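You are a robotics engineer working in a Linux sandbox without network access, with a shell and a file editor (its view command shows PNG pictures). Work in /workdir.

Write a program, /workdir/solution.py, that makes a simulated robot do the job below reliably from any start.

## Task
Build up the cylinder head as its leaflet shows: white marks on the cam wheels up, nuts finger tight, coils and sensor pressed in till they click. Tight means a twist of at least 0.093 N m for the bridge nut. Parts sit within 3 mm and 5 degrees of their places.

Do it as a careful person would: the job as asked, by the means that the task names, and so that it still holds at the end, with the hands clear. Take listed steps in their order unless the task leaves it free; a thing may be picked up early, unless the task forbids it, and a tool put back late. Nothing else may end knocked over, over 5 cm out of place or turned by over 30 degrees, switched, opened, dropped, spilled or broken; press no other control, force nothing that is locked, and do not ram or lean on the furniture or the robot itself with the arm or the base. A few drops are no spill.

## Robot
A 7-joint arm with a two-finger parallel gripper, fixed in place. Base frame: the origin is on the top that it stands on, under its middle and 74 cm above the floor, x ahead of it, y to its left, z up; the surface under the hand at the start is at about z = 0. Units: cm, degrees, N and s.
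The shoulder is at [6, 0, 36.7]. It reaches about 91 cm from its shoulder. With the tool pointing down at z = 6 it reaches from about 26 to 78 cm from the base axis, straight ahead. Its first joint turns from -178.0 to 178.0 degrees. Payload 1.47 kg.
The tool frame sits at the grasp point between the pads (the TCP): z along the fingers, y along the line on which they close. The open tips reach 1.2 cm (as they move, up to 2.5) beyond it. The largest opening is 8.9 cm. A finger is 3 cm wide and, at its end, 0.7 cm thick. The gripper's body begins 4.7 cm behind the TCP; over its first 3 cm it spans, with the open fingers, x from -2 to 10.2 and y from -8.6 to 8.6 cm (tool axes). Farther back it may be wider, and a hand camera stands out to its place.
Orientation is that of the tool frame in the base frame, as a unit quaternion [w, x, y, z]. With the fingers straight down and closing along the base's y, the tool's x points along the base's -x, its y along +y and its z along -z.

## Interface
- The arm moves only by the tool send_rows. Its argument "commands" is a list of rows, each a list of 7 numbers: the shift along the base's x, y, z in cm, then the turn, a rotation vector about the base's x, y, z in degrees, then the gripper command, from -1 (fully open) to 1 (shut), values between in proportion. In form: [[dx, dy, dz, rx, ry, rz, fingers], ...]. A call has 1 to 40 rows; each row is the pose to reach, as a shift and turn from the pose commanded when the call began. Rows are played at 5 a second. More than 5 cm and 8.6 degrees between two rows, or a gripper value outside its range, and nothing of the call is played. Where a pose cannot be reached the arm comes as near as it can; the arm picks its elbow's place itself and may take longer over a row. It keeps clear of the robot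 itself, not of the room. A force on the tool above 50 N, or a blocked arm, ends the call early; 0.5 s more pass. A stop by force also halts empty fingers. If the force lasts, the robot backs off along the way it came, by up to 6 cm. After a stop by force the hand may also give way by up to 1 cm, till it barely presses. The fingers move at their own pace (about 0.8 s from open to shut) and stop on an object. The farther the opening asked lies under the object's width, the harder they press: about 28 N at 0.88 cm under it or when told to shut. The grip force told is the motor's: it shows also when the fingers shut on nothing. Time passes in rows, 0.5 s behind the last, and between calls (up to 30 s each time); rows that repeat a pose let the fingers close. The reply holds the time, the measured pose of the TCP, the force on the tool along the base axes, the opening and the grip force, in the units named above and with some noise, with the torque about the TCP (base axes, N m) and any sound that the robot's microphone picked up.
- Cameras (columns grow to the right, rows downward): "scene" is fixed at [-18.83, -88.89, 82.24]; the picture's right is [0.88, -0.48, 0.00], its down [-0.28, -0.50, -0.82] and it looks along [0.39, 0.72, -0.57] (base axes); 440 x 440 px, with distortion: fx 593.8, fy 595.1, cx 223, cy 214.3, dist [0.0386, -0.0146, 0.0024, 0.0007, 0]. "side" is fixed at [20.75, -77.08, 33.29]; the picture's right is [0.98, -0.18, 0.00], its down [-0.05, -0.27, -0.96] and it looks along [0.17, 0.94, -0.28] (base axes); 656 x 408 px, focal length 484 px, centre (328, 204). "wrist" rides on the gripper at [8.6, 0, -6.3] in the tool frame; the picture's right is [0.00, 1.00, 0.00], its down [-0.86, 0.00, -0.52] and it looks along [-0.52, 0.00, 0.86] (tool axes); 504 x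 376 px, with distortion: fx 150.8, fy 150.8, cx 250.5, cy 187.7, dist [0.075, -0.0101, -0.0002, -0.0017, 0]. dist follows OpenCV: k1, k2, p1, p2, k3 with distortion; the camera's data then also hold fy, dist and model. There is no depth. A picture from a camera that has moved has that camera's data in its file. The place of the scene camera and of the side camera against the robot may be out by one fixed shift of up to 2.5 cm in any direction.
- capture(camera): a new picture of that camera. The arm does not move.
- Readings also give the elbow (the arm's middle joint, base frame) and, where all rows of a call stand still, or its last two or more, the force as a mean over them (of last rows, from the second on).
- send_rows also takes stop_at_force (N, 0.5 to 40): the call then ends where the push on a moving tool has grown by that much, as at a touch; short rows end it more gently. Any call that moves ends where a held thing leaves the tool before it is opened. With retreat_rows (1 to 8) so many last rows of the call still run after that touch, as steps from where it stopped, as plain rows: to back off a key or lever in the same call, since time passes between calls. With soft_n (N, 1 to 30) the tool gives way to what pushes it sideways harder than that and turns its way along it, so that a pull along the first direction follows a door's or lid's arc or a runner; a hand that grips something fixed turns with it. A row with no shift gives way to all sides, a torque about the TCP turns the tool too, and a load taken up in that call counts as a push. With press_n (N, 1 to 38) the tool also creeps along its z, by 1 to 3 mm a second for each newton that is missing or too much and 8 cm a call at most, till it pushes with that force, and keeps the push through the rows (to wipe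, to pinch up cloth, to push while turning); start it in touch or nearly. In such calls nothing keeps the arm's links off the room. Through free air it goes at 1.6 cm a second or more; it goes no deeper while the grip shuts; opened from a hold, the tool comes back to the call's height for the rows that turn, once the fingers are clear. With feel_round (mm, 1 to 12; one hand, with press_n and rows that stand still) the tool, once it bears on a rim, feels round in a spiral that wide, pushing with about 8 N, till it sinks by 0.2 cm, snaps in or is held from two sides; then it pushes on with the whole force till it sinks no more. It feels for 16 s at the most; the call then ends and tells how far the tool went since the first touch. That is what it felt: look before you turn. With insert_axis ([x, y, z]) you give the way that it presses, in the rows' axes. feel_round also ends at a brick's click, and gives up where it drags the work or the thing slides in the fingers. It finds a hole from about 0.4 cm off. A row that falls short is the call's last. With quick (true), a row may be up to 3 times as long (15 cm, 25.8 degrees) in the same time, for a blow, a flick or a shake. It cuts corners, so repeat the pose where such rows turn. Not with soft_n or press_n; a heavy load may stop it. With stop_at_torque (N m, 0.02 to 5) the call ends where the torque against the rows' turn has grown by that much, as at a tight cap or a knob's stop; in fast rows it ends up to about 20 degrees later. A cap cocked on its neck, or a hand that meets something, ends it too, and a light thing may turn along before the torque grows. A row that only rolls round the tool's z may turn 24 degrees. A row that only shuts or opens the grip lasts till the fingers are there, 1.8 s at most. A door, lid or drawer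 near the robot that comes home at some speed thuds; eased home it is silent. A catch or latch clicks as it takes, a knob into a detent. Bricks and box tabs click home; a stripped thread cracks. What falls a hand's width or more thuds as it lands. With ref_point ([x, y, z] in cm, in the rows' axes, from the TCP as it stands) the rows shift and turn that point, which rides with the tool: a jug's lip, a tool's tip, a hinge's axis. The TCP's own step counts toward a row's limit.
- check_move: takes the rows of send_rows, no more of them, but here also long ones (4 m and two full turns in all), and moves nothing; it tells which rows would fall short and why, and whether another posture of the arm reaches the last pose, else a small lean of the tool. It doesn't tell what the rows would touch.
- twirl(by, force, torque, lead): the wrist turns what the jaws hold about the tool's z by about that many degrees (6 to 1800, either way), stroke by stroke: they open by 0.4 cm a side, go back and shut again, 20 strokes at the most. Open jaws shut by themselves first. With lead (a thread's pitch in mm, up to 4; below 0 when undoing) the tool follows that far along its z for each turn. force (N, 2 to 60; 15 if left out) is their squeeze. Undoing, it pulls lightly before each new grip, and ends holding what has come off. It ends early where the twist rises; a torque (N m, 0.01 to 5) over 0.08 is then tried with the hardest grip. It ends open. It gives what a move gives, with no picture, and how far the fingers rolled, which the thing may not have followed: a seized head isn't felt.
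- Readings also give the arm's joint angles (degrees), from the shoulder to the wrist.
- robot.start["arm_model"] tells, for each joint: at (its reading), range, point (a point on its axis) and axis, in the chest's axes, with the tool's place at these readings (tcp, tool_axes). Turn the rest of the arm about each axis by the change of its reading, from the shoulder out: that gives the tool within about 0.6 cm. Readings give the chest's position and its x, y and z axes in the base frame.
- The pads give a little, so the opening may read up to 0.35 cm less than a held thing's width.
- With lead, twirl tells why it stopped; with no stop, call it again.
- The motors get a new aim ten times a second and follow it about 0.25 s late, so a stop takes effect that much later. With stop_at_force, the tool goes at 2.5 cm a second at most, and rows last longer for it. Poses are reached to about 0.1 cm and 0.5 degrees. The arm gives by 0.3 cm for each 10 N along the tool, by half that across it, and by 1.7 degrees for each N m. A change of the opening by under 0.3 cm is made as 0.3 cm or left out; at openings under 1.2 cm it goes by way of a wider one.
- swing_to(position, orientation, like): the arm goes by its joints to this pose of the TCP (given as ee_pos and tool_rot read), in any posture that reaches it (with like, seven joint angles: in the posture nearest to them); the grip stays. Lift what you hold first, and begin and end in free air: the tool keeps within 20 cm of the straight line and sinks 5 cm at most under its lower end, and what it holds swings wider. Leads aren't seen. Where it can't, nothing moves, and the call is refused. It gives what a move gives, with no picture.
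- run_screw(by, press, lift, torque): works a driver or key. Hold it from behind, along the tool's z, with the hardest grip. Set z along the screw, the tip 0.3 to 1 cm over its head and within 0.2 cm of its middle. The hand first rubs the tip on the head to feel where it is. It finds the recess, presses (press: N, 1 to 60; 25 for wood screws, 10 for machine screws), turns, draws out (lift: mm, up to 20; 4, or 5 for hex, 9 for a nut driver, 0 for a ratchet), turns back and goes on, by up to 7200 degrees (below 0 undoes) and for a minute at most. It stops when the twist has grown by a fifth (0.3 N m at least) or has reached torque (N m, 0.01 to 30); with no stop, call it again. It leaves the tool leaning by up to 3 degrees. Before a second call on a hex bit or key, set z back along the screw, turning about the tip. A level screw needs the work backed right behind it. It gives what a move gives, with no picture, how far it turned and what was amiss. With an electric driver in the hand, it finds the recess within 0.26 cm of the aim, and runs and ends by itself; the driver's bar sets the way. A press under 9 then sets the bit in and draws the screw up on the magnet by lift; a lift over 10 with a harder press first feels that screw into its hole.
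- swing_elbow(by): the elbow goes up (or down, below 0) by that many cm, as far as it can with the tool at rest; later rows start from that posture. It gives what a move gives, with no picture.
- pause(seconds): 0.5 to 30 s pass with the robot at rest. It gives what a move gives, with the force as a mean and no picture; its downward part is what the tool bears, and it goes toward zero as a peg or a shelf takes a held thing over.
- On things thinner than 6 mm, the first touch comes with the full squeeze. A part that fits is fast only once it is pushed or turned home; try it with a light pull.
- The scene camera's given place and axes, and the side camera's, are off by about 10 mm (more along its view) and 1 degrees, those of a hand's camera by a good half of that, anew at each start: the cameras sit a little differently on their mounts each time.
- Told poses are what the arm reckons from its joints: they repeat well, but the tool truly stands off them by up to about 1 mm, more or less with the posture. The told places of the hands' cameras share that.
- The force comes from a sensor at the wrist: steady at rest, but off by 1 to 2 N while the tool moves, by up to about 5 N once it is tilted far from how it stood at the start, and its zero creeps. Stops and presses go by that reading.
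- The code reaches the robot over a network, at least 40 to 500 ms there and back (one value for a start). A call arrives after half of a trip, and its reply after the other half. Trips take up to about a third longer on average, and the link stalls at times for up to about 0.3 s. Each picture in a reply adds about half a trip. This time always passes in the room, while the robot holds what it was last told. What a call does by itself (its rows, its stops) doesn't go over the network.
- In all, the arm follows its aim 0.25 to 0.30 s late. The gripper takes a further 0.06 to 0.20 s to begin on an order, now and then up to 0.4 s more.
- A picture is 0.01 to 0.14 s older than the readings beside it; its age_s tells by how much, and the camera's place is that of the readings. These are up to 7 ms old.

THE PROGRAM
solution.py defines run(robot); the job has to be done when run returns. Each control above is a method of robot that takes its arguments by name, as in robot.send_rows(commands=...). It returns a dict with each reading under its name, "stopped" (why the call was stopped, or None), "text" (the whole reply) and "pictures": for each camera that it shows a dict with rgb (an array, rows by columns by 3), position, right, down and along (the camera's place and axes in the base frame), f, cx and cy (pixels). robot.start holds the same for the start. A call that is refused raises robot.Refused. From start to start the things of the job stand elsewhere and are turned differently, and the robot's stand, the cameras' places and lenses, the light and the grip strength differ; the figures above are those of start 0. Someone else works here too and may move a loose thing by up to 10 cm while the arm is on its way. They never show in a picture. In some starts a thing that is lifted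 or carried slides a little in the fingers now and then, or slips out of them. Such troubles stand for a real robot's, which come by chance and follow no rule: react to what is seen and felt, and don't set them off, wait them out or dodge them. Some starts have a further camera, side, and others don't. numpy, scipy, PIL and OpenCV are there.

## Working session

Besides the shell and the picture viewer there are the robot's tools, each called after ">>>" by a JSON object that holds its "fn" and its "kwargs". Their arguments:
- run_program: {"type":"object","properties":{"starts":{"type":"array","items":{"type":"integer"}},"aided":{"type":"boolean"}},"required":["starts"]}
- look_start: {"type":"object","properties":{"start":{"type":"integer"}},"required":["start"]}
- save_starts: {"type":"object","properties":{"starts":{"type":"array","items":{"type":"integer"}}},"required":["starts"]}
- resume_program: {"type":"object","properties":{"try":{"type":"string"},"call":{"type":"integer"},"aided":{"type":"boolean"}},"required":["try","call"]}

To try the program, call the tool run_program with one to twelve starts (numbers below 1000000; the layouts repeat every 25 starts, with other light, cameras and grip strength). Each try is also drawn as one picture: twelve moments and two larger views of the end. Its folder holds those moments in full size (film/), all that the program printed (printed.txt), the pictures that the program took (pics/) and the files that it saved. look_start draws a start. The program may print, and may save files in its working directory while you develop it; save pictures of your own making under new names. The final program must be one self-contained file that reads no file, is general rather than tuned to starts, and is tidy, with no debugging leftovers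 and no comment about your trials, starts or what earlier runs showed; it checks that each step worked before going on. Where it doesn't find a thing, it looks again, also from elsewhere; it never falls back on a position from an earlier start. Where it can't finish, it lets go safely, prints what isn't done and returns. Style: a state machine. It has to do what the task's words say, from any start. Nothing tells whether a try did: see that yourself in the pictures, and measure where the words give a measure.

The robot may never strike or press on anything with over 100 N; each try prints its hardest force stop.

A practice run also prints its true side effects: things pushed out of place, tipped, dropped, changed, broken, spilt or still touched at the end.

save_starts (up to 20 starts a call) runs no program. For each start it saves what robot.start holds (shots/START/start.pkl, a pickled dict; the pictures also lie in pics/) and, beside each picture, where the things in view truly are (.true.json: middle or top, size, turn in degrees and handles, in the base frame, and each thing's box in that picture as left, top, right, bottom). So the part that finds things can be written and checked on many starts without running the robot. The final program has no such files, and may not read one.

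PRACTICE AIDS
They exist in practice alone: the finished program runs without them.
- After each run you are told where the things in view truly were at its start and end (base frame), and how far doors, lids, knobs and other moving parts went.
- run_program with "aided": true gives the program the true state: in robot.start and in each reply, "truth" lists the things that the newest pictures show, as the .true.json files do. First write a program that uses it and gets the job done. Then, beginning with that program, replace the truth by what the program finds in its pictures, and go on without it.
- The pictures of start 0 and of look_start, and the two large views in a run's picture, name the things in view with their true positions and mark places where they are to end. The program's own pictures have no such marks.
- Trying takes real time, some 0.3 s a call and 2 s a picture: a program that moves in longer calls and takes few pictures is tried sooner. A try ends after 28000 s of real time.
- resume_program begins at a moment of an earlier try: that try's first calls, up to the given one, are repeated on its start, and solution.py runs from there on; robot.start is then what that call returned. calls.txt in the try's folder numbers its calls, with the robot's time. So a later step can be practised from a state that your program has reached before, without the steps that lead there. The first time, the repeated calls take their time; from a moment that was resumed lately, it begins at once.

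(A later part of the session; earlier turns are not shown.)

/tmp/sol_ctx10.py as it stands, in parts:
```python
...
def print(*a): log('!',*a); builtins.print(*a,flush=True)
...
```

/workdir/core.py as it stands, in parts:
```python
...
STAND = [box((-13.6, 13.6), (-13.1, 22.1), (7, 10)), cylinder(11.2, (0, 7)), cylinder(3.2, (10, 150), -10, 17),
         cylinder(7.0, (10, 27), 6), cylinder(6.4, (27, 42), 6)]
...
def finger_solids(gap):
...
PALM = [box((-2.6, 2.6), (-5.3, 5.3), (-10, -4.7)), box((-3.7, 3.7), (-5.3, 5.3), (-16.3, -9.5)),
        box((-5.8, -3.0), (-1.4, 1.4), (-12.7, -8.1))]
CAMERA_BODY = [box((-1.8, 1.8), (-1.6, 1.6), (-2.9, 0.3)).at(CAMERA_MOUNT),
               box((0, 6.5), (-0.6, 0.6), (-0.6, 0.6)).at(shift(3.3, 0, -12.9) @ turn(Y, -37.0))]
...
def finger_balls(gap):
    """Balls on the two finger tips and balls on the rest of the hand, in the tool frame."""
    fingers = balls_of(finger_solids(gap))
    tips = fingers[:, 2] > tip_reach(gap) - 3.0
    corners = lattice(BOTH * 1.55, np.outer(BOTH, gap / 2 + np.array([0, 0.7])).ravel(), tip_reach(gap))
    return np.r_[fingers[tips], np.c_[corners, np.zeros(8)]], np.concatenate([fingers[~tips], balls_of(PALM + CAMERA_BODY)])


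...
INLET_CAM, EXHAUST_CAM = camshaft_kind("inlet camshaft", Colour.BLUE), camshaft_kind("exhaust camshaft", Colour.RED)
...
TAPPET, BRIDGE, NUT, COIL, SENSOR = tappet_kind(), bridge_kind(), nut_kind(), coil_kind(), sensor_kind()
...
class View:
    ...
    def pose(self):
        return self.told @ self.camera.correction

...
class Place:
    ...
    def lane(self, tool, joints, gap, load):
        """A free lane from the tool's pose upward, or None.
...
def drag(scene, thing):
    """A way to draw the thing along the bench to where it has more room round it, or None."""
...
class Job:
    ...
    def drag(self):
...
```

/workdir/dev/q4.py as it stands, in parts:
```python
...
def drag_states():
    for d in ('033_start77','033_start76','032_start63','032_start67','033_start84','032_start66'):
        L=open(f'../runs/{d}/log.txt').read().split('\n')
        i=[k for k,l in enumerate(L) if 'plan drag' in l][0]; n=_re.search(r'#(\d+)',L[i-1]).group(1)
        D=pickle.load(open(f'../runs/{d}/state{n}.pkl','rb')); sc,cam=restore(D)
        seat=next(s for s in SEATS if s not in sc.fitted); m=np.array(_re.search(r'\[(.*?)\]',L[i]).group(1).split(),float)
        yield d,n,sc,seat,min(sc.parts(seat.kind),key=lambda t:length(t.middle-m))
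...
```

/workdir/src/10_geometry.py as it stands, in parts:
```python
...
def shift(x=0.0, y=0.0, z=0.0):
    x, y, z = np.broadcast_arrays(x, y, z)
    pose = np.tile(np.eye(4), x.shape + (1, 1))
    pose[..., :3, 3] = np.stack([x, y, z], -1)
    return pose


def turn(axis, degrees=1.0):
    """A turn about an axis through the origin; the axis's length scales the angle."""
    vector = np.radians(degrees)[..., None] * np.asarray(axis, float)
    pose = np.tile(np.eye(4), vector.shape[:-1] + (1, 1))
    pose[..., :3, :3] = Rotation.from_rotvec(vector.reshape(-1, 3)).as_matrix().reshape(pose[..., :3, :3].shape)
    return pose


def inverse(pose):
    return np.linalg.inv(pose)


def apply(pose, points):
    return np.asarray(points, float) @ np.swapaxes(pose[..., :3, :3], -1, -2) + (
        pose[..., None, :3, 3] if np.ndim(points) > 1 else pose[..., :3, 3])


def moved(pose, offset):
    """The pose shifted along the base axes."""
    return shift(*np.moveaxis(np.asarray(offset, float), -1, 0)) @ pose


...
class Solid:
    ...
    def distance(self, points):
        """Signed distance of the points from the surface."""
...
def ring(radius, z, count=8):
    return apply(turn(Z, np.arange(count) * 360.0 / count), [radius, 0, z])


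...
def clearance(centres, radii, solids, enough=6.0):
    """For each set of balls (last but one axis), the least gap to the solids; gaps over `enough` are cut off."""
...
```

>>> {"fn": "run_program", "kwargs": {"starts": [76,77,63,67], "aided": true}}

```text
start 76: the program ran to its end; ended at 48 s after 43 calls; force stops 0; side effects: none; picture: runs/035_start76/film.png
truly, at the start (base frame, cm): cylinder head middle [31.7, 4.0, 6.3], turned -91.0 degrees; bucket tappet middle [26.9, -14.3, 1.3], turned 76.0 degrees; bucket tappet middle [31.1, -25.6, 1.3], turned 17.0 degrees; bucket tappet middle [18.6, -40.6, 1.3], turned -94.0 degrees; bucket tappet middle [7.3, -45.1, 1.3], turned 30.0 degrees; bucket tappet middle [35.4, -19.5, 1.3], turned 69.0 degrees; bucket tappet middle [53.2, -34.1, 1.3], turned 49.0 degrees; bucket tappet middle [26.8, -50.1, 1.3], turned 172.0 degrees; bucket tappet middle [36.5, -48.9, 1.3], turned -63.0 degrees; inlet camshaft middle [31.3, 36.7, 4.0], turned -76.0 degrees; exhaust camshaft middle [40.2, 38.8, 4.0], turned -76.0 degrees; bearing bridge middle [8.0, 25.5, 1.1], turned -94.0 degrees; bearing bridge middle [7.1, 37.1, 1.1], turned -59.0 degrees; bridge nut middle [46.7, -48.3, 0.7], turned -170.0 degrees; bridge nut middle [43.3, -12.3, 0.7], turned 89.0 degrees; bridge nut middle [44.1, -19.7, 0.7], turned 157.0 degrees
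truly, at the end (base frame, cm): cylinder head middle [31.7, 4.0, 6.3], turned -91.0 degrees; bucket tappet middle [26.9, -14.3, 1.3], turned 76.0 degrees; bucket tappet middle [31.1, -25.6, 1.3], turned 17.0 degrees; bucket tappet middle [18.6, -40.6, 1.3], turned -94.0 degrees; bucket tappet middle [7.3, -45.1, 1.3], turned 30.0 degrees; bucket tappet middle [35.4, -19.5, 1.3], turned 69.0 degrees; bucket tappet middle [53.2, -34.1, 1.3], turned 49.0 degrees; bucket tappet middle [26.8, -50.1, 1.3], turned 172.0 degrees; bucket tappet middle [36.5, -48.9, 1.3], turned -63.0 degrees; inlet camshaft middle [31.3, 36.7, 4.0], turned -76.0 degrees; exhaust camshaft middle [40.2, 38.8, 4.0], turned -76.0 degrees; bearing bridge middle [5.1, 18.1, 1.1], turned -90.0 degrees; bearing bridge middle [7.1, 37.1, 1.1], turned -59.0 degrees; bridge nut middle [46.7, -48.3, 0.7], turned -170.0 degrees; bridge nut middle [43.3, -12.3, 0.7], turned 89.0 degrees; bridge nut middle [44.1, -19.7, 0.7], turned 157.0 degrees

start 77: the program ran to its end; ended at 60 s after 42 calls; force stops 0; side effects: none; picture: runs/035_start77/film.png
truly, at the start (base frame, cm): cylinder head middle [35.1, 4.5, 6.3], turned -45.0 degrees; bucket tappet middle [45.4, -7.6, 1.3], turned -143.0 degrees; bucket tappet middle [54.3, -6.1, 1.3], turned 136.0 degrees; bucket tappet middle [69.3, -20.4, 1.3], turned -164.0 degrees; bucket tappet middle [34.8, -16.4, 1.3], turned 101.0 degrees; bucket tappet middle [53.8, 7.1, 1.3], turned -29.0 degrees; bucket tappet middle [58.0, -9.4, 1.3], turned 35.0 degrees; bucket tappet middle [65.7, -33.2, 1.3], turned -113.0 degrees; bucket tappet middle [82.3, -21.6, 1.3], turned -108.0 degrees; inlet camshaft middle [6.0, 31.1, 4.0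], turned -29.0 degrees; exhaust camshaft middle [10.5, 39.2, 4.0], turned -29.0 degrees; bearing bridge middle [17.8, 11.8, 1.1], turned 124.0 degrees; bearing bridge middle [20.3, 47.4, 1.1], turned 55.0 degrees; bridge nut middle [57.4, -38.6, 0.7], turned 20.0 degrees; bridge nut middle [83.9, -12.2, 0.7], turned -146.0 degrees; bridge nut middle [51.4, -2.6, 0.7], turned 94.0 degrees
truly, at the end (base frame, cm): cylinder head middle [35.1, 4.5, 6.3], turned -45.0 degrees; bucket tappet middle [45.4, -7.6, 1.3], turned -143.0 degrees; bucket tappet middle [54.3, -6.1, 1.3], turned 136.0 degrees; bucket tappet middle [69.3, -20.4, 1.3], turned -164.0 degrees; bucket tappet middle [34.8, -16.4, 1.3], turned 101.0 degrees; bucket tappet middle [53.8, 7.1, 1.3], turned -29.0 degrees; bucket tappet middle [58.0, -9.4, 1.3], turned 35.0 degrees; bucket tappet middle [65.7, -33.2, 1.3], turned -113.0 degrees; bucket tappet middle [82.3, -21.6, 1.3], turned -108.0 degrees; inlet camshaft middle [6.0, 31.1, 4.0], turned -29.0 degrees; exhaust camshaft middle [10.5, 39.2, 4.0], turned -29.0 degrees; bearing bridge middle [19.2, 15.1, 1.1], turned 124.0 degrees; bearing bridge middle [20.3, 47.4, 1.1], turned 55.0 degrees; bridge nut middle [57.4, -38.6, 0.7], turned 20.0 degrees; bridge nut middle [83.9, -12.2, 0.7], turned -146.0 degrees; bridge nut middle [51.4, -2.6, 0.7], turned 94.0 degrees

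start 63: the program ran to its end; ended at 45 s after 42 calls; force stops 0; side effects: none; picture: runs/035_start63/film.png
truly, at the start (base frame, cm): cylinder head middle [28.0, -11.7, 6.3], turned -90.0 degrees; bucket tappet middle [35.1, -28.7, 1.3], turned -100.0 degrees; bucket tappet middle [34.8, -49.1, 1.3], turned -33.0 degrees; bucket tappet middle [35.5, -41.4, 1.3], turned -26.0 degrees; bucket tappet middle [50.4, -59.9, 1.3], turned -15.0 degrees; bucket tappet middle [8.8, -57.5, 1.3], turned -8.0 degrees; bucket tappet middle [50.2, -47.3, 1.3], turned -140.0 degrees; bucket tappet middle [29.3, -65.1, 1.3], turned 130.0 degrees; bucket tappet middle [27.6, -57.4, 1.3], turned -5.0 degrees; inlet camshaft middle [33.6, 23.0, 4.0], turned -90.0 degrees; exhaust camshaft middle [42.8, 23.0, 4.0], turned -90.0 degrees; bearing bridge middle [16.2, 12.1, 1.1], turned -154.0 degrees; bearing bridge middle [14.9, 33.4, 1.1], turned -153.0 degrees; bridge nut middle [21.9, -58.8, 0.7], turned 93.0 degrees; bridge nut middle [40.0, -29.5, 0.7], turned -34.0 degrees; bridge nut middle [44.1, -59.1, 0.7], turned -159.0 degrees
truly, at the end (base frame, cm): cylinder head middle [28.0, -11.7, 6.3], turned -90.0 degrees; bucket tappet middle [35.1, -28.7, 1.3], turned -100.0 degrees; bucket tappet middle [34.8, -49.1, 1.3], turned -33.0 degrees; bucket tappet middle [35.5, -41.4, 1.3], turned -26.0 degrees; bucket tappet middle [50.4, -59.9, 1.3], turned -15.0 degrees; bucket tappet middle [8.8, -57.5, 1.3], turned -8.0 degrees; bucket tappet middle [50.2, -47.3, 1.3], turned -140.0 degrees; bucket tappet middle [29.3, -65.1, 1.3], turned 130.0 degrees; bucket tappet middle [27.6, -57.4, 1.3], turned -5.0 degrees; inlet camshaft middle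 [33.6, 23.1, 4.0], turned -90.0 degrees; exhaust camshaft middle [42.8, 23.0, 4.0], turned -90.0 degrees; bearing bridge middle [17.0, 12.4, 1.1], turned -154.0 degrees; bearing bridge middle [14.9, 33.4, 1.1], turned -153.0 degrees; bridge nut middle [21.9, -58.8, 0.7], turned 93.0 degrees; bridge nut middle [40.0, -29.5, 0.7], turned -34.0 degrees; bridge nut middle [44.1, -59.1, 0.7], turned -159.0 degrees

start 67: the program ran to its end; ended at 42 s after 42 calls; force stops 0; side effects: none; picture: runs/035_start67/film.png
truly, at the start (base frame, cm): cylinder head middle [28.0, 8.3, 6.3], turned -90.0 degrees; bucket tappet middle [42.3, -0.5, 1.3], turned 143.0 degrees; bucket tappet middle [34.5, -32.0, 1.3], turned 1.0 degrees; bucket tappet middle [36.9, -37.9, 1.3], turned 23.0 degrees; bucket tappet middle [46.8, -40.6, 1.3], turned 110.0 degrees; bucket tappet middle [43.9, -8.5, 1.3], turned -166.0 degrees; bucket tappet middle [34.6, -15.1, 1.3], turned -129.0 degrees; bucket tappet middle [34.6, -23.9, 1.3], turned 158.0 degrees; bucket tappet middle [20.5, -42.5, 1.3], turned 1.0 degrees; inlet camshaft middle [32.3, 47.1, 4.0], turned -85.0 degrees; exhaust camshaft middle [41.5, 47.9, 4.0], turned -85.0 degrees; bearing bridge middle [8.9, 38.9, 1.1], turned -93.0 degrees; bearing bridge middle [15.7, 25.2, 1.1], turned -94.0 degrees; bridge nut middle [40.2, 13.1, 0.7], turned 8.0 degrees; bridge nut middle [43.6, 18.7, 0.7], turned -86.0 degrees; bridge nut middle [52.4, -30.0, 0.7], turned 9.0 degrees
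truly, at the end (base frame, cm): cylinder head middle [28.0, 8.3, 6.3], turned -90.0 degrees; bucket tappet middle [42.3, -0.5, 1.3], turned 143.0 degrees; bucket tappet middle [34.5, -32.0, 1.3], turned 1.0 degrees; bucket tappet middle [36.9, -37.9, 1.3], turned 23.0 degrees; bucket tappet middle [46.8, -40.6, 1.3], turned 110.0 degrees; bucket tappet middle [43.9, -8.5, 1.3], turned -166.0 degrees; bucket tappet middle [34.6, -15.1, 1.3], turned -129.0 degrees; bucket tappet middle [34.6, -23.9, 1.3], turned 158.0 degrees; bucket tappet middle [20.5, -42.5, 1.3], turned 1.0 degrees; inlet camshaft middle [32.3, 47.1, 4.0], turned -85.0 degrees; exhaust camshaft middle [41.5, 47.9, 4.0], turned -85.0 degrees; bearing bridge middle [8.9, 38.9, 1.1], turned -93.0 degrees; bearing bridge middle [15.8, 27.7, 1.1], turned -92.0 degrees; bridge nut middle [40.2, 13.1, 0.7], turned 8.0 degrees; bridge nut middle [43.6, 18.7, 0.7], turned -86.0 degrees; bridge nut middle [52.4, -30.0, 0.7], turned 9.0 degrees
```

```bash
cd /workdir; tail -n 20 runs/035_start*/log.txt | cut -c1-160
```

```text
==> runs/035_start63/log.txt <==
  confirm 0.56 0.95 [16.33 12.16 1.07] [0.11 0.07 0.00] T[-0.13 -0.06 0.03]t0
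  confirm 0.52 0.95 [16.31 12.15 1.07] [-0.02 -0.01 0.00] T[-0.11 -0.05 0.03]t0
before [16.20 12.10 1.10] -154.0 t0 [-1.20 -0.10 0.60]
touch [0.00 0.04 -0.49] [-1.40 -0.10 0.70] [16.20 12.10 1.10] -154.0 t0
pressed [0.00 0.04 -0.51] [-1.60 -0.20 4.60] [16.20 12.10 1.00] -154.0 t0
drag [0.61 0.27 -0.50] [-2.60 1.50 4.80] None [16.70 12.30 1.00] -154.0 t0
drag [1.01 0.38 -0.50] [-3.40 -0.70 5.80] None [17.10 12.40 1.00] -154.0 t0
drag [1.70 0.73 -0.47] [-2.30 1.00 5.10] None [17.20 12.50 1.20] -154.0 t8
drag [2.22 0.90 -0.50] [-1.40 -0.10 0.60] None [17.00 12.40 1.10] -154.0 t0
drag [2.74 1.09 -0.73] [-1.50 -0.10 0.60] None [17.00 12.40 1.10] -154.0 t0
drag [3.35 1.35 -0.87] [-1.40 -0.20 0.90] None [17.00 12.40 1.10] -154.0 t0
drag [3.69 1.48 -0.89] [-5.20 -1.90 3.70] None [17.00 12.40 1.10] -154.0 t0

==> runs/035_start67/log.txt <==
  confirm 0.79 0.98 [15.75 25.3 1.08] [0.00 0.03 0.00] T[-0.05 -0.14 0.02]t0
  confirm 0.81 0.99 [15.75 25.3 1.08] [0.00 -0.05 0.00] T[-0.05 -0.09 0.02]t0
before [15.70 25.2 1.10] -94.0 t0 [0.70 0.70 -0.50]
touch [0.02 -0.03 -0.49] [0.60 0.90 -0.20] [15.70 25.2 1.00] -94.0 t0
pressed [0.01 -0.04 -0.49] [0.40 -0.10 3.40] [15.70 25.2 1.00] -94.0 t0
drag [0.03 0.61 -0.49] [1.10 -0.60 3.20] None [15.80 25.8 1.00] -94.0 t0
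drag [0.06 1.10 -0.48] [1.00 -1.30 4.00] None [15.80 26.2 1.00] -93.0 t0
drag [0.11 1.82 -0.48] [2.40 0.20 2.70] None [15.80 26.8 1.00] -93.0 t0
drag [0.03 2.33 -0.50] [0.10 -1.20 4.20] None [15.80 27.3 1.00] -93.0 t0
drag [0.05 2.92 -0.48] [1.50 -0.70 3.80] None [15.80 27.8 1.00] -92.0 t0
drag [0.05 3.68 -0.40] [0.80 -0.70 6.40] None [15.80 28.3 1.30] -92.0 t20
drag [0.01 4.17 -0.49] [0.50 0.70 -0.30] None [15.80 27.7 1.10] -92.0 t0

==> runs/035_start76/log.txt <==
  confirm 0.84 0.98 [7.96 25.6 1.08] [-0.04 0.04 0.00] T[0.04 -0.12 0.02]t0
  confirm 0.45 0.52 [7.96 25.6 1.08] [0.00 -0.00 0.00] T[-2.86 -7.52 0.02]t0
before [5.10 18.10 1.10] -90.0 t0 [0.70 0.70 0.30]
touch [-0.01 -0.04 -1.00] [0.90 0.40 -0.10] [5.10 18.10 1.10] -90.0 t0
pressed [0.01 -0.00 -1.70] [0.50 0.30 0.20] [5.10 18.10 1.10] -90.0 t0
drag [0.04 0.59 -1.92] [1.10 0.70 -0.10] None [5.10 18.10 1.10] -90.0 t0
drag [-0.01 1.20 -2.13] [1.00 0.50 -0.30] None [5.10 18.10 1.10] -90.0 t0
drag [-0.00 1.77 -2.38] [0.50 0.50 0.00] None [5.10 18.10 1.10] -90.0 t0
drag [0.03 2.34 -2.59] [0.20 -0.50 2.80] None [5.10 18.10 1.10] -90.0 t0
drag [0.03 2.96 -2.57] [0.00 -1.50 3.60] None [5.10 18.10 1.10] -90.0 t0
drag [-0.02 3.56 -2.57] [1.40 -1.70 4.50] None [5.10 18.10 1.10] -90.0 t0
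drag [0.03 4.13 -2.58] [0.30 -2.00 4.90] None [5.10 18.10 1.10] -90.0 t0

==> runs/035_start77/log.txt <==
  confirm 0.67 0.78 [17.91 12.04 1.07] [0.06 0.14 0.00] T[-0.11 -0.24 0.03]t0
  confirm 0.69 0.78 [17.90 12.03 1.08] [-0.01 -0.01 0.00] T[-0.10 -0.23 0.02]t0
before [17.80 11.80 1.10] 124.0 t0 [0.40 0.30 0.00]
touch [-0.01 0.07 -0.67] [0.00 0.10 0.20] [17.80 11.80 1.00] 124.0 t0
pressed [-0.01 0.04 -0.68] [-0.20 0.10 4.00] [17.80 11.80 1.00] 124.0 t0
drag [0.18 0.45 -0.68] [-0.50 -1.00 4.70] None [18.00 12.20 1.00] 124.0 t0
drag [0.41 0.96 -0.66] [-1.10 -1.50 4.60] None [18.20 12.70 1.00] 124.0 t0
drag [0.75 1.65 -0.67] [0.80 -0.30 4.30] None [18.50 13.30 1.00] 124.0 t0
drag [0.89 2.15 -0.68] [-0.70 -0.10 4.10] None [18.60 13.80 1.00] 124.0 t0
drag [1.14 2.58 -0.67] [-0.80 -1.80 4.60] None [18.90 14.30 1.00] 124.0 t0
drag [1.32 3.13 -0.68] [-1.40 -2.00 5.40] None [19.10 14.80 1.00] 124.0 t0
drag [1.58 3.72 -0.66] [-1.00 -1.90 3.90] None [19.20 15.10 1.00] 124.0 t0
```

```bash
cd /workdir/dev; export OMP_NUM_THREADS=1; cat > q6.py <<'E'
from q4 import *
d,n,sc,seat,t=next(drag_states())
p=drag(sc,t); tool=moved(p.tool,[0,.2,0]); tips,rest=finger_balls(0.0); B=np.r_[tips,rest]; C=apply(tool,B[:,:3])
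for name,S in [(x.kind.name,x.solids) for x in (*sc.fitted.values(),sc.head) if x.kind is not TAPPET]+[('stand',STAND)]:
    g=np.array([clearance(C[i:i+1],B[i:i+1,3],S) for i in range(len(B))]); k=np.argsort(g)[:3]; print(name,g[k],B[k].round(1).tolist())
print(tool, p.lane.stops)
E
python3 q6.py; grep -n -A12 'def balls_of' ../src/10_geometry.py; grep -n -A14 'def clearance' ../src/10_geometry.py; ls ../runs/033_start77/pics | grep -E '^(83[0-9]|84[0-5])'; ls ../runs/033_start77/film
```

```text
inlet camshaft [2.48 2.5  2.5 ] [[-0.3, 3.8, -4.3, 0.8], [-0.3, 3.0, -3.7, 0.8], [0.3, 3.8, -4.3, 0.8]]
exhaust camshaft [0.97 1.22 1.24] [[1.1, 3.8, -6.2, 1.5], [0.3, 4.6, -5.0, 0.8], [0.3, 3.8, -4.3, 0.8]]
bridge [2.98 3.04 3.13] [[9.3, 0.3, -7.3, 1.5], [9.1, 0.3, -7.4, 1.5], [9.4, 0.3, -7.4, 1.5]]
cylinder head [2.   2.24 2.31] [[1.6, 0.7, 2.4, 0.0], [1.2, 0.4, 2.1, 0.4], [1.6, 0.0, 2.4, 0.0]]
stand [4.52 5.43 6.  ] [[-4.4, 0.0, -9.5, 1.4], [-4.4, 0.0, -11.3, 1.4], [2.2, -3.8, -12.9, 1.5]]
[[ 1.   -0.   -0.   23.34]
 [-0.   -0.64 -0.77 17.24]
 [ 0.    0.77 -0.64  4.66]
 [ 0.    0.    0.    1.  ]] [array([[ 1.  , -0.  , -0.  , 23.34],
       [-0.  , -0.64, -0.77, 23.17],
       [ 0.  ,  0.77, -0.64,  9.8 ],
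       [ 0.  ,  0.  ,  0.  ,  1.  ]]), array([[ 1.  , -0.  , -0.  , 23.34],
       [-0.  , -0.64, -0.77, 23.17],
       [ 0.  ,  0.77, -0.64, 19.61],
       [ 0.  ,  0.  ,  0.  ,  1.  ]])]
202:def balls_of(solids):
203-    return np.concatenate([solid.balls() for solid in solids])
204-
205-
206-def clearance(centres, radii, solids, enough=6.0):
207-    """For each set of balls (last but one axis), the least gap to the solids; gaps over `enough` are cut off."""
208-    flat = centres.reshape(-1, 3)
209-    radii = np.broadcast_to(radii, centres.shape[:-1]).ravel()
210-    gaps = np.full(len(flat), float(enough))
211-    reach = enough + radii.max(initial=0.0)
212-    low, high = flat.min(0, initial=np.inf) - reach, flat.max(0, initial=-np.inf) + reach
213-    for solid in solids:
214-        middle, extent = solid.pose[:3, 3], solid.extent
206:def clearance(centres, radii, solids, enough=6.0):
207-    """For each set of balls (last but one axis), the least gap to the solids; gaps over `enough` are cut off."""
208-    flat = centres.reshape(-1, 3)
209-    radii = np.broadcast_to(radii, centres.shape[:-1]).ravel()
210-    gaps = np.full(len(flat), float(enough))
211-    reach = enough + radii.max(initial=0.0)
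212-    low, high = flat.min(0, initial=np.inf) - reach, flat.max(0, initial=-np.inf) + reach
213-    for solid in solids:
214-        middle, extent = solid.pose[:3, 3], solid.extent
215-        if (middle + extent < low).any() or (middle - extent > high).any():
216-            continue
217-        near = np.flatnonzero(np.abs(flat[:, 2] - middle[2]) < extent[2] + reach)
218-        for axis in (0, 1):
219-            near = near[np.abs(flat[near, axis] - middle[axis]) < extent[axis] + reach]
220-        gaps[near] = np.minimum(gaps[near], solid.distance(flat[near]) - radii[near])
831_wrist.json
831_wrist.png
840_wrist.json
840_wrist.png
844_wrist.json
844_wrist.png
00_0s.png
01_52s.png
02_136s.png
03_259s.png
04_508s.png
05_780s.png
06_1072s.png
07_1322s.png
08_1810s.png
09_2227s.png
10_2885s.png
11_3158s.png
```

```bash
cd /workdir/dev; export OMP_NUM_THREADS=1; sed -n 95,200p ../src/10_geometry.py; cat > q6.py <<'E'
from q4 import *
d,n,sc,seat,t=next(drag_states())
p=drag(sc,t); tool=moved(p.tool,[0,.2,0]); cam=[x for x in sc.fitted.values() if x.kind is EXHAUST_CAM][0]
W=apply(cam.pose@shift(-11.55)@turn(Y,90.),np.r_[ring(3.1,-.5,72),ring(3.1,.5,72),ring(.85,-1.15,12)]); W=apply(inverse(tool),W)
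for i,s in enumerate(finger_solids(0.0)+PALM+CAMERA_BODY):
    g=s.distance(W); k=np.argmin(g); print(i,round(g[k],2),W[k])
E
python3 q6.py
```

```text
        """Half the size of the box along the frame's axes that holds it."""
        return np.abs(self.pose[:3, :3]) @ self.half

    def at(self, pose):
        return Solid(pose @ self.pose, self.half, self.round)

    def grown(self, margin):
        return Solid(self.pose, self.half + margin, self.round)

    def local(self, points):
        return (points - self.pose[:3, 3]) @ self.pose[:3, :3]

    def distance(self, points):
        """Signed distance of the points from the surface."""
        local = np.abs(self.local(points))
        if self.round:
            over = [np.hypot(local[..., 0], local[..., 1]) - self.half[0], local[..., 2] - self.half[2]]
        else:
            over = [local[..., k] - self.half[k] for k in range(3)]
        return np.sqrt(sum(np.maximum(o, 0) ** 2 for o in over)) + np.minimum(np.maximum.reduce(over), 0)

    def entry(self, eye, rays):
        """How many of its own lengths each ray from the eye goes till it meets the solid; infinite if it misses."""
        start, way = self.local(eye), rays @ self.pose[:3, :3] + 1e-9
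        near, far = -(np.copysign(self.half, way) + start) / way, (np.copysign(self.half, way) - start) / way
        enter, leave = np.maximum.reduce(near.T), np.minimum.reduce(far.T)
        if self.round:
            a, b = way[:, 0] ** 2 + way[:, 1] ** 2, way[:, :2] @ start[:2]
            root = np.sqrt(np.maximum(b * b - a * (start[:2] @ start[:2] - self.half[0] ** 2), 0))
            enter, leave = np.maximum(enter, (-b - root) / a), np.minimum(leave, (-b + root) / a)
        return np.where((enter < leave) & (leave > 0), enter, np.inf)

    def edges(self, eye, step):
        """Points on the edges, and on a cylinder's outline as the eye sees it, and the edges' directions there."""
        def inner(half):
            return spread(-half, half, step / 2 if half < step else step)[1:-1]

        if self.round:
            radius, eye = self.half[0], self.local(eye)
            count = max(16, int(2 * np.pi * radius / step))
            rim, rim_z = product(np.arange(count) * 2 * np.pi / count, np.unique([-self.half[2], self.half[2]]))
            opening = np.arccos(min(radius / length(eye[:2] + 1e-9), 1.0))
            side, side_z = product(np.arctan2(eye[1], eye[0]) + np.array([-opening, opening]), inner(self.half[2]))
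            angle = np.r_[rim, side]
            points = np.stack([radius * np.cos(angle), radius * np.sin(angle), np.r_[rim_z, side_z]], -1)
            ways = np.r_[np.cross(Z, points[:len(rim)]) / radius, np.tile(Z, (len(side), 1))]
        else:
            lines = [np.stack(product(*[inner(h) if k == axis else np.unique([-h, h]) for k, h in enumerate(self.half)]), -1)
                     for axis in range(3)]
            points, ways = np.concatenate(lines), np.repeat(np.eye(3), [len(line) for line in lines], 0)
        return apply(self.pose, points), ways @ self.pose[:3, :3].T

    def balls(self, largest=1.5):
        """Rows of (x, y, z, radius): balls that line the solid from within."""
        radius = min(self.half.min(), largest)
        inner = self.half - radius
        if self.round:
            count = max(4, int(np.ceil(2 * np.pi * inner[0] / (1.2 * radius)))) if inner[0] > 0.01 else 1
            angle, z = product(np.arange(count) * 2 * np.pi / count, spread(-inner[2], inner[2], 1.2 * radius))
            centres = np.stack([inner[0] * np.cos(angle), inner[0] * np.sin(angle), z], -1)
        else:
            centres = np.stack(product(*[spread(-h, h, 1.4 * radius) for h in inner]), -1)
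            centres = centres[(np.abs(centres) > inner - 1e-6).any(-1)]
        return np.c_[apply(self.pose, centres), np.full(len(centres), radius)]


def box(xs, ys, zs):
    spans = np.array([xs, ys, zs], float)
    return Solid(shift(*spans.mean(1)), np.abs(spans[:, 1] - spans[:, 0]) / 2)


def cylinder(radius, zs, x=0.0, y=0.0):
    return Solid(shift(x, y, np.mean(zs)), np.array([radius, radius, abs(zs[1] - zs[0]) / 2]), True)


def circle(radius, z, x=0.0, y=0.0):
    return cylinder(radius, (z, z), x, y)


def rod(radius, xs, y=0.0, z=0.0):
    return cylinder(radius, xs).at(shift(0, y, z) @ turn(Y, 90.0))


def lattice(xs=0.0, ys=0.0, zs=0.0):
    return np.stack(product(xs, ys, zs), -1).astype(float)


def ring(radius, z, count=8):
    return apply(turn(Z, np.arange(count) * 360.0 / count), [radius, 0, z])


def placed(solids, pose):
    return [solid.at(pose) for solid in solids]


def hidden(eye, points, solids):
    """Which of the points lie behind a solid, as the eye sees them."""
    covered = np.zeros(len(points), bool)
    if len(points) and solids:
        rays = points - eye
        middles, sizes = np.array([s.pose[:3, 3] for s in solids]) - eye, length(np.array([s.half for s in solids]))
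        nearest = np.clip(middles @ rays.T / np.sum(rays ** 2, 1), 0, 1)[..., None] * rays
        for k in np.flatnonzero(length(nearest - middles[:, None]).min(1) < sizes):
            covered |= solids[k].entry(eye, rays) < 1
    return covered

0 1.34 [ 2.6   1.53 -1.68]
1 1.45 [ 2.28  1.97 -1.64]
2 0.89 [ 2.01  2.44 -1.68]
3 0.89 [ 1.79  5.29 -3.79]
4 1.8 [ 2.94  1.13 -1.8 ]
5 2.4 [ 2.77  1.33 -1.73]
6 1.98 [ 2.77  1.33 -1.73]
7 2.44 [ 2.94  1.13 -1.8 ]
8 0.25 [ 2.71  3.25 -4.47]
9 2.89 [ 4.62  4.44 -6.76]
10 7.01 [ 2.71  3.25 -4.47]
11 1.38 [ 5.86  1.91 -6.24]
12 3.44 [ 5.86  1.91 -6.24]
```

```bash
cd /workdir; grep -n -B22 -A22 'set_down: the hand was' runs/033_start81/log.txt | cut -c1-170; grep -n -B8 -A14 'examine: the hand was' runs/033_start84/log.txt | cut -c1-170
```

```text
259-  hand now 933 0.54 1.99 T[-0.03 0.12 -0.05]t0
260-INSERT #935 t1362 cpu65 m205
261-  hand now 937 0.55 1.99 T[0.01 0.09 0.07]t0
262-  hand now 941 0.58 1.99 T[0.04 0.03 0.07]t0
263-  head 0.54 [-0.06 0.06 0.11] T[0.01 0.11 0.05]t0
264-  lowered True -0.06 [0.30 -0.50 -0.80] 1.99
265-CHECK #951 t1384 cpu65 m205
266-  head 0.61 [-0.05 -0.03 0.07] T[0.01 0.11 0.05]t0
267-  check 1 0.72 [0.00 -0.02 0.08] 0.00 T[-0.02 0.01 0.03]t0
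268-READ_MARKS #953 t1386 cpu66 m205
269-  mark in 0.50 0.74 tilt1
270-  mark ex 0.02 0.81 tilt0
271-CHOOSE #962 t1398 cpu66 m205
272-  plan 11 bridge [32.8 25.4 1.07] STAGE t0 h0.0 2.92 w 2.00 lean 15 15
273-PICK #962 t1398 cpu67 m205
274-  confirm 0.77 0.85 [32.8 25.4 1.08] [-0.03 0.01 0.00] T[-0.07 0.16 0.02]t0
275-  confirm 0.72 0.74 [32.7 25.4 1.08] [-0.07 0.01 0.00] T[0.01 0.15 0.02]t0
276-  shut 1.99 2.00 [-0.04 0.01 -0.03] [0.30 0.50 0.00]
277-  hand ref 981 0.66 1.99 T[0.18 0.10 0.03]t0
278-CARRY #984 t1430 cpu67 m205
279-  hand now 986 0.15 1.99 T[1.90 0.26 -2.84]t60
280-SET_DOWN #988 t1434 cpu67 m205
281:! set_down: the hand was stopped on its way down: stopped in row 6: the force on the tool changed by as much as was asked; the commanded pose now lies on the row's li
282-RECOVER #989 t1435 cpu67 m205
283-CARRY #991 t1438 cpu67 m205
284-  hand now 993 0.22 SLID [-0.07 -0.11 0.47] [3.33 -0.73 -0.49] 1.99 T[0.12 1.48 -2.46]t48
285-SET_DOWN #995 t1442 cpu67 m205
286-  hand now 999 0.16 SLID [0.14 0.21 -1.26] [9.42 -4.13 0.38] 1.99 T[0.19 0.34 -1.36]t10
287-  down [-0.01 0.03 0.07] None
288-CHOOSE #1009 t1463 cpu67 m205
289-SEARCH #1009 t1463 cpu67 m205
290-  scene 5 tap:0.83 coi:0.74 cam:0.66 inl:1.00 exh:1.00 sen:0.67 coi:0.69 bri:0.80 tap:1.00 nut:0.76
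291-CHOOSE #1027 t1492 cpu68 m205
292-EXAMINE #1027 t1492 cpu68 m205
293-  first 0.00 0.00 [-0.11 0.08 0.00]
294-  examined bridge 5 tilt 0.00 score 0.85 [24.2 41.8 1.07] T[-0.05 0.12 0.03]t0
295-CHOOSE #1068 t1564 cpu69 m205
296-  plan 11 bridge [24.2 41.8 1.07]  1.41 w 2.00 lean 15 15
297-PICK #1068 t1564 cpu70 m205
298-  confirm 0.80 0.98 [24.3 41.8 1.08] [0.03 -0.02 0.00] T[-0.08 0.13 0.02]t0
299-  confirm 0.76 0.99 [24.2 41.7 1.08] [-0.03 -0.02 0.00] T[-0.04 0.15 0.02]t0
300-  shut 1.99 2.00 [-0.03 0.04 0.02] [0.20 0.40 0.20]
301-  hand ref 1087 0.53 1.99 T[-0.02 0.16 0.03]t0
302-CARRY #1090 t1595 cpu70 m205
303-  hand now 1092 0.56 1.99 T[-0.08 0.12 -0.01]t0
349-RECOVER #1172 t1584 cpu70 m198
350-CHOOSE #1174 t1585 cpu70 m198
351-SEARCH #1174 t1585 cpu70 m198
352-  gone coil [42.4 8.25 1.34]
353-  scene 5 tap:0.88 coi:0.83 cam:0.68 inl:1.00 exh:1.00 sen:0.70 coi:0.80 bri:1.00 tap:1.00 nut:0.82
354-CHOOSE #1192 t1609 cpu70 m198
355-EXAMINE #1192 t1609 cpu70 m198
356-  first 86.67 0.65 [0.03 -0.01 -0.11]
357:! examine: the hand was stopped on its way down: stopped in row 16: the force on the tool changed by as much as was asked; the commanded pose now lies on the row's li
358-RECOVER #1220 t1657 cpu71 m198
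359-CHOOSE #1224 t1660 cpu71 m198
360-  plan 12 nut [53.0 -5.03 0.68]  1.13 w 1.40 lean 0 0
361-PICK #1224 t1660 cpu71 m198
362-  confirm 0.65 0.95 [53.1 -5.05 0.68] [0.02 -0.02 0.00] T[-5.37 -19.55 0.02]t0
363-  confirm 0.68 0.82 [53.1 -5.10 0.68] [-0.02 -0.05 0.00] T[-5.35 -19.50 0.02]t0
364-  shut 1.48 1.40 [0.03 0.03 0.04] [-0.60 0.00 0.30]
365-  hand ref 1244 0.57 1.48 T[-5.26 -19.40 0.02]t0
366-CARRY #1247 t1689 cpu72 m198
367-  hand now 1249 0.71 1.48 T[-5.28 -19.51 -9.96]t0
368-INSERT #1252 t1695 cpu72 m198
369-  hand now 1254 0.53 1.48 T[-13.38 -55.3 -16.96]t0
370-  hand now 1258 0.53 1.48 T[-13.35 -55.3 -13.47]t0
371-  head 0.52 [-0.02 -0.05 -0.04] T[0.01 -0.02 0.05]t0
```

```bash
cd /workdir; awk '/drawn out/{c++} c>=2' runs/033_start84/log.txt | grep -v -E '^(CHOOSE|RECOVER|CARRY)' | cut -c1-190 | head -90; grep -n -B14 -A8 'stopped send_rows' runs/033_start85/log.txt | cut -c1-200 | head -60
```

```text
! drag: the sensor was drawn out, to be gripped
SEARCH #2486 t3635 cpu101 m198
  scene 5 tap:0.88 coi:0.83 cam:0.68 inl:1.00 exh:1.00 sen:0.67 coi:1.00 bri:1.00 tap:1.00 nut:1.00
EXAMINE #2504 t3660 cpu101 m198
  first 90.00 0.66 [0.06 0.07 -0.00]
  examined sensor 2 tilt 90.00 score 0.59 [18.23 12.41 1.30] 
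  plan 18 sensor [18.23 12.41 1.30] STAGE t90 h0.0 5.99 w 2.60 lean 33 30
PICK #2520 t3687 cpu107 m198
  confirm 0.62 0.78 [18.25 12.28 1.30] [0.02 -0.12 0.00] 
  confirm 0.55 0.43 [18.19 12.33 1.30] [-0.06 0.05 0.00] 
  shut 2.58 2.60 [0.04 -0.04 0.01] [-1.10 -1.40 1.10]
  hand ref 2541 0.71 2.58 
  hand now 2546 0.77 2.58 
    refused swing_to it found no way there; nothing moved
    refused swing_to it found no way there; nothing moved
    refused swing_to it found no way there; nothing moved
SET_DOWN #2556 t3739 cpu108 m198
  hand now 2560 0.75 2.58 
  down [-0.04 0.05 0.01] stopped in row 13: the force on the tool changed by as much as was asked; the commanded pose now lies on the row's line, as far along as the tool got
  plan 18 sensor [1.94 44.1 1.30]  3.85 w 2.60 lean 15 75
PICK #2570 t3758 cpu109 m198
  confirm 0.63 0.78 [1.96 44.4 1.30] [0.02 0.30 0.00] 
  confirm 0.62 0.45 [1.99 44.4 1.30] [0.03 -0.06 0.00] 
  shut 2.58 2.60 [-0.06 0.04 0.04] [0.30 0.30 0.60]
  hand ref 2588 0.73 2.58 
  hand now 2593 0.79 2.58 
    refused swing_to it found no way there; nothing moved
INSERT #2599 t3796 cpu111 m198
  hand now 2601 0.67 2.58 
  hand now 2605 0.60 2.58 
  head 0.51 [-0.03 -0.03 0.01] T[0.01 -0.02 0.05]t0
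  lowered False -0.53 [-0.40 0.90 4.80] 2.58
! insert: the sensor did not go in
  hand now 2618 0.64 2.58 
INSERT #2620 t3821 cpu111 m198
  hand now 2622 0.64 2.58 
  hand now 2626 0.57 2.58 
  head 0.53 [-0.03 -0.04 0.01] T[0.01 -0.02 0.05]t0
  lowered False -0.52 [-0.80 1.40 3.90] 2.58
! insert: the sensor did not go in
  hand now 2639 0.62 2.58 
INSERT #2641 t3846 cpu112 m198
  hand now 2643 0.63 2.58 
  hand now 2647 0.59 2.58 
  head 0.51 [-0.03 -0.00 -0.03] T[0.01 -0.02 0.05]t0
  lowered False -0.48 [-0.50 1.60 4.80] 2.58
! insert: the sensor did not go in
  hand now 2660 0.64 2.58 
SET_DOWN #2666 t3882 cpu113 m198
  hand now 2670 0.71 2.58 
  down [-0.01 0.06 0.01] stopped in row 12: the force on the tool changed by as much as was asked; the commanded pose now lies on the row's line, as far along as the tool got
  plan 18 sensor [1.94 44.1 1.30]  3.85 w 2.60 lean 15 75
PICK #2680 t3901 cpu114 m198
  confirm 0.63 0.78 [2.30 44.5 1.30] [0.37 0.36 0.00] 
  confirm 0.64 0.53 [2.28 44.4 1.30] [-0.02 -0.05 0.00] 
  shut 2.58 2.60 [0.04 0.01 0.05] [0.40 -0.10 1.10]
  hand ref 2698 0.74 2.58 
  hand now 2703 0.78 2.58 
    refused swing_to it found no way there; nothing moved
INSERT #2709 t3939 cpu116 m198
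  hand now 2711 0.64 2.58 
  hand now 2715 0.59 2.58 
  head 0.52 [-0.03 -0.01 -0.01] T[0.01 -0.02 0.05]t0
  lowered False -0.54 [-0.70 1.80 3.20] 2.58
! insert: the sensor did not go in
  hand now 2728 0.68 2.58 
INSERT #2730 t3964 cpu116 m198
  hand now 2732 0.66 2.58 
  hand now 2736 0.63 2.58 
  head 0.55 [-0.01 -0.02 -0.01] T[0.01 -0.02 0.05]t0
  lowered False -0.51 [-0.20 0.90 5.40] 2.58
! insert: the sensor did not go in
  hand now 2749 0.62 2.58 
INSERT #2751 t3990 cpu117 m198
  hand now 2753 0.59 2.58 
  hand now 2757 0.57 2.58 
  head 0.53 [-0.02 -0.04 -0.02] T[0.01 -0.02 0.05]t0
  lowered False -0.50 [-0.80 1.30 5.10] 2.58
! insert: the sensor did not go in
  hand now 2770 0.60 2.58 
SET_DOWN #2776 t4024 cpu118 m198
  hand now 2780 0.70 2.58 
  down [-0.03 0.04 0.03] stopped in row 13: the force on the tool changed by as much as was asked; the commanded pose now lies on the row's line, as far along as the tool got
  plan 18 sensor [1.94 44.1 1.30]  3.85 w 2.60 lean 15 75
PICK #2790 t4044 cpu119 m198
  confirm 0.64 0.80 [1.33 44.4 1.30] [-0.60 0.30 0.00] 
  confirm 0.63 0.47 [1.36 44.4 1.30] [0.03 -0.06 0.00] 
  shut 2.58 2.60 [0.01 -0.11 -0.08] [0.30 0.10 0.50]
  hand ref 2808 0.74 2.58 
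  hand now 2813 0.78 2.58 
271-  thread True -0.03 -0.04 [-0.30 -2.40 1.00] 1.47
272-TIGHTEN #832 t1277 cpu56 m232
273-  room -90.00 90.00 [36.1 23.4 -4.90 117.1 2.70 39.6 19.60]
274-  stroke 150.00 90.00 -0.02 [-3.30 -3.30 2.30] 1.44 0 15.21 [13.00 102.6]
275-  stroke 330.00 90.00 0.01 [-3.50 -2.30 2.50] 1.31 0 15.18 [12.50 102.6]
276-  stroke 510.00 90.00 -0.02 [-0.80 -1.80 1.00] 1.28 0 15.12 [13.20 102.1]
277-  stroke 690.00 90.00 0.00 [-3.70 0.10 2.00] 1.28 0 15.08 [12.50 103.0]
278-  stroke 870.00 90.00 0.01 [-1.70 1.00 1.10] 1.28 0 15.02 [13.60 102.1]
279-  stroke 1050.00 90.00 -0.01 [-0.80 -1.50 1.00] 1.28 0 14.96 [12.50 102.5]
280-  stroke 1230.00 90.00 0.01 [-0.20 0.70 1.10] 1.28 0 14.90 [13.40 102.1]
281-  stroke 1410.00 90.00 -0.00 [-0.40 -1.70 0.60] 1.28 0 14.81 [12.50 102.5]
282-  stroke 1590.00 90.00 -0.01 [-0.20 0.80 0.70] 1.28 0 14.80 [13.20 102.2]
283-  stroke 1770.00 90.00 -0.00 [-0.80 -2.00 0.60] 1.28 0 14.73 [12.40 102.7]
284-  stroke 1950.00 90.00 -0.01 [-0.20 0.90 0.60] 1.28 0 14.64 [13.20 101.9]
285:    stopped send_rows 892 stopped in row 23: the torque grew by the amount asked; the commanded pose is now the measured one [50.2 26.9 14.58] 1.28
286-  stroke 2126.63 86.63 -0.12 [-0.20 -1.70 0.80] 1.31 16 14.58 [13.30 98.6]
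287-  stroke 2129.13 89.13 0.14 [0.90 0.90 0.70] 1.31 15 14.58 [13.60 100.1]
288-CHECK #900 t1472 cpu57 m232
289-  head 0.66 [-0.09 -0.06 -0.08] T[-0.01 0.05 0.05]t0
290-  check 1 0.56 [-0.04 0.03 0.11] 0.00 T[-0.12 -0.12 0.03]t0
291-  head 0.54 [-0.00 -0.04 0.07] T[-0.01 0.05 0.05]t0
292-  check 2 0.66 [0.06 -0.03 0.01] 0.00 T[-0.12 -0.12 0.03]t0
293-READ_MARKS #919 t1502 cpu57 m232
--
323-  stroke 480.00 60.00 0.01 [2.20 -1.80 1.30] 1.28 0 15.08 [2.00 159.4]
324-  stroke 600.00 60.00 -0.01 [0.60 -2.30 1.10] 1.28 0 15.03 [2.30 159.0]
325-  stroke 720.00 60.00 -0.01 [-0.60 -2.10 1.30] 1.28 0 15.11 [1.90 159.6]
326-  stroke 840.00 60.00 0.00 [2.40 -1.80 1.20] 1.28 0 14.99 [2.30 159.3]
327-  stroke 960.00 60.00 -0.01 [-0.70 -2.30 1.50] 1.28 0 14.94 [2.60 159.0]
328-  stroke 1080.00 60.00 -0.01 [-0.30 -2.00 1.40] 1.28 0 14.91 [2.30 159.1]
329-  stroke 1200.00 60.00 -0.01 [0.00 -2.40 1.20] 1.28 0 14.82 [2.80 158.8]
330-  stroke 1320.00 60.00 -0.01 [-0.40 -2.20 1.60] 1.28 0 14.81 [3.00 158.3]
331-  stroke 1440.00 60.00 0.01 [2.00 -1.30 1.20] 1.31 0 14.78 [2.60 159.2]
332-  stroke 1560.00 60.00 -0.01 [0.50 -1.90 1.40] 1.28 0 14.70 [3.00 158.6]
333-  stroke 1680.00 60.00 0.01 [-0.80 0.10 1.50] 1.28 0 14.70 [2.90 158.6]
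334-  stroke 1800.00 60.00 -0.01 [-0.70 -2.00 1.60] 1.28 0 14.65 [3.00 158.5]
335-  stroke 1920.00 60.00 0.01 [-0.40 0.40 1.70] 1.28 0 14.62 [3.00 158.5]
336-  stroke 2040.00 60.00 0.02 [-0.60 0.50 1.70] 1.28 0 14.61 [3.20 158.6]
337:    stopped send_rows 1092 stopped in row 11: the torque grew by the amount asked; the commanded pose is now the measured one [46.0 4.09 14.58] 1.28
338-  stroke 2108.45 8.45 -0.03 [-0.40 -1.80 1.80] 1.31 16 14.58 [2.50 107.0]
339-  stroke 2110.95 10.95 0.12 [-2.20 0.40 1.60] 1.31 15 14.58 [2.60 108.8]
340-  stroke 2113.45 13.45 0.13 [0.60 0.40 1.70] 1.31 14 14.58 [3.00 111.0]
341-  stroke 2115.95 15.95 0.09 [-1.80 0.80 1.90] 1.31 13 14.58 [3.10 113.2]
342-  stroke 2118.45 18.45 0.18 [-0.20 0.90 1.80] 1.31 12 14.58 [3.20 115.7]
343-CHECK #1106 t1869 cpu59 m232
344-  head 0.72 [0.02 0.09 -0.07] T[-0.01 0.05 0.05]t0
345-  check 1 0.61 [-0.04 0.02 -0.08] 0.00 T[0.00 0.13 0.03]t0
--
360-  mark ex -0.28 0.95 tilt1
361-CHOOSE #1174 t1966 cpu59 m232
362-  plan 14 nut [49.3 -22.4 0.68]  1.44 w 1.40 lean 0 0
363-PICK #1174 t1966 cpu59 m232
364-  confirm 0.76 0.98 [49.3 -22.4 0.68] [0.02 0.01 0.00] T[-12.04 19.43 0.02]t0
365-  confirm 0.76 0.99 [49.3 -22.4 0.68] [-0.01 0.03 0.00] T[-12.02 19.40 0.02]t0
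366-  shut 1.31 1.40 [0.04 -0.01 0.02] [-0.40 -1.50 1.80]
367-  hand ref 1191 0.62 1.31 T[-12.06 19.36 0.03]t0
368-CARRY #1194 t1998 cpu60 m232
369-  hand now 1196 0.54 1.31 T[-3.39 26.6 -4.00]t0
370-INSERT #1199 t2004 cpu60 m232
371-  hand now 1201 0.79 1.31 T[-9.51 9.35 -5.26]t0
```

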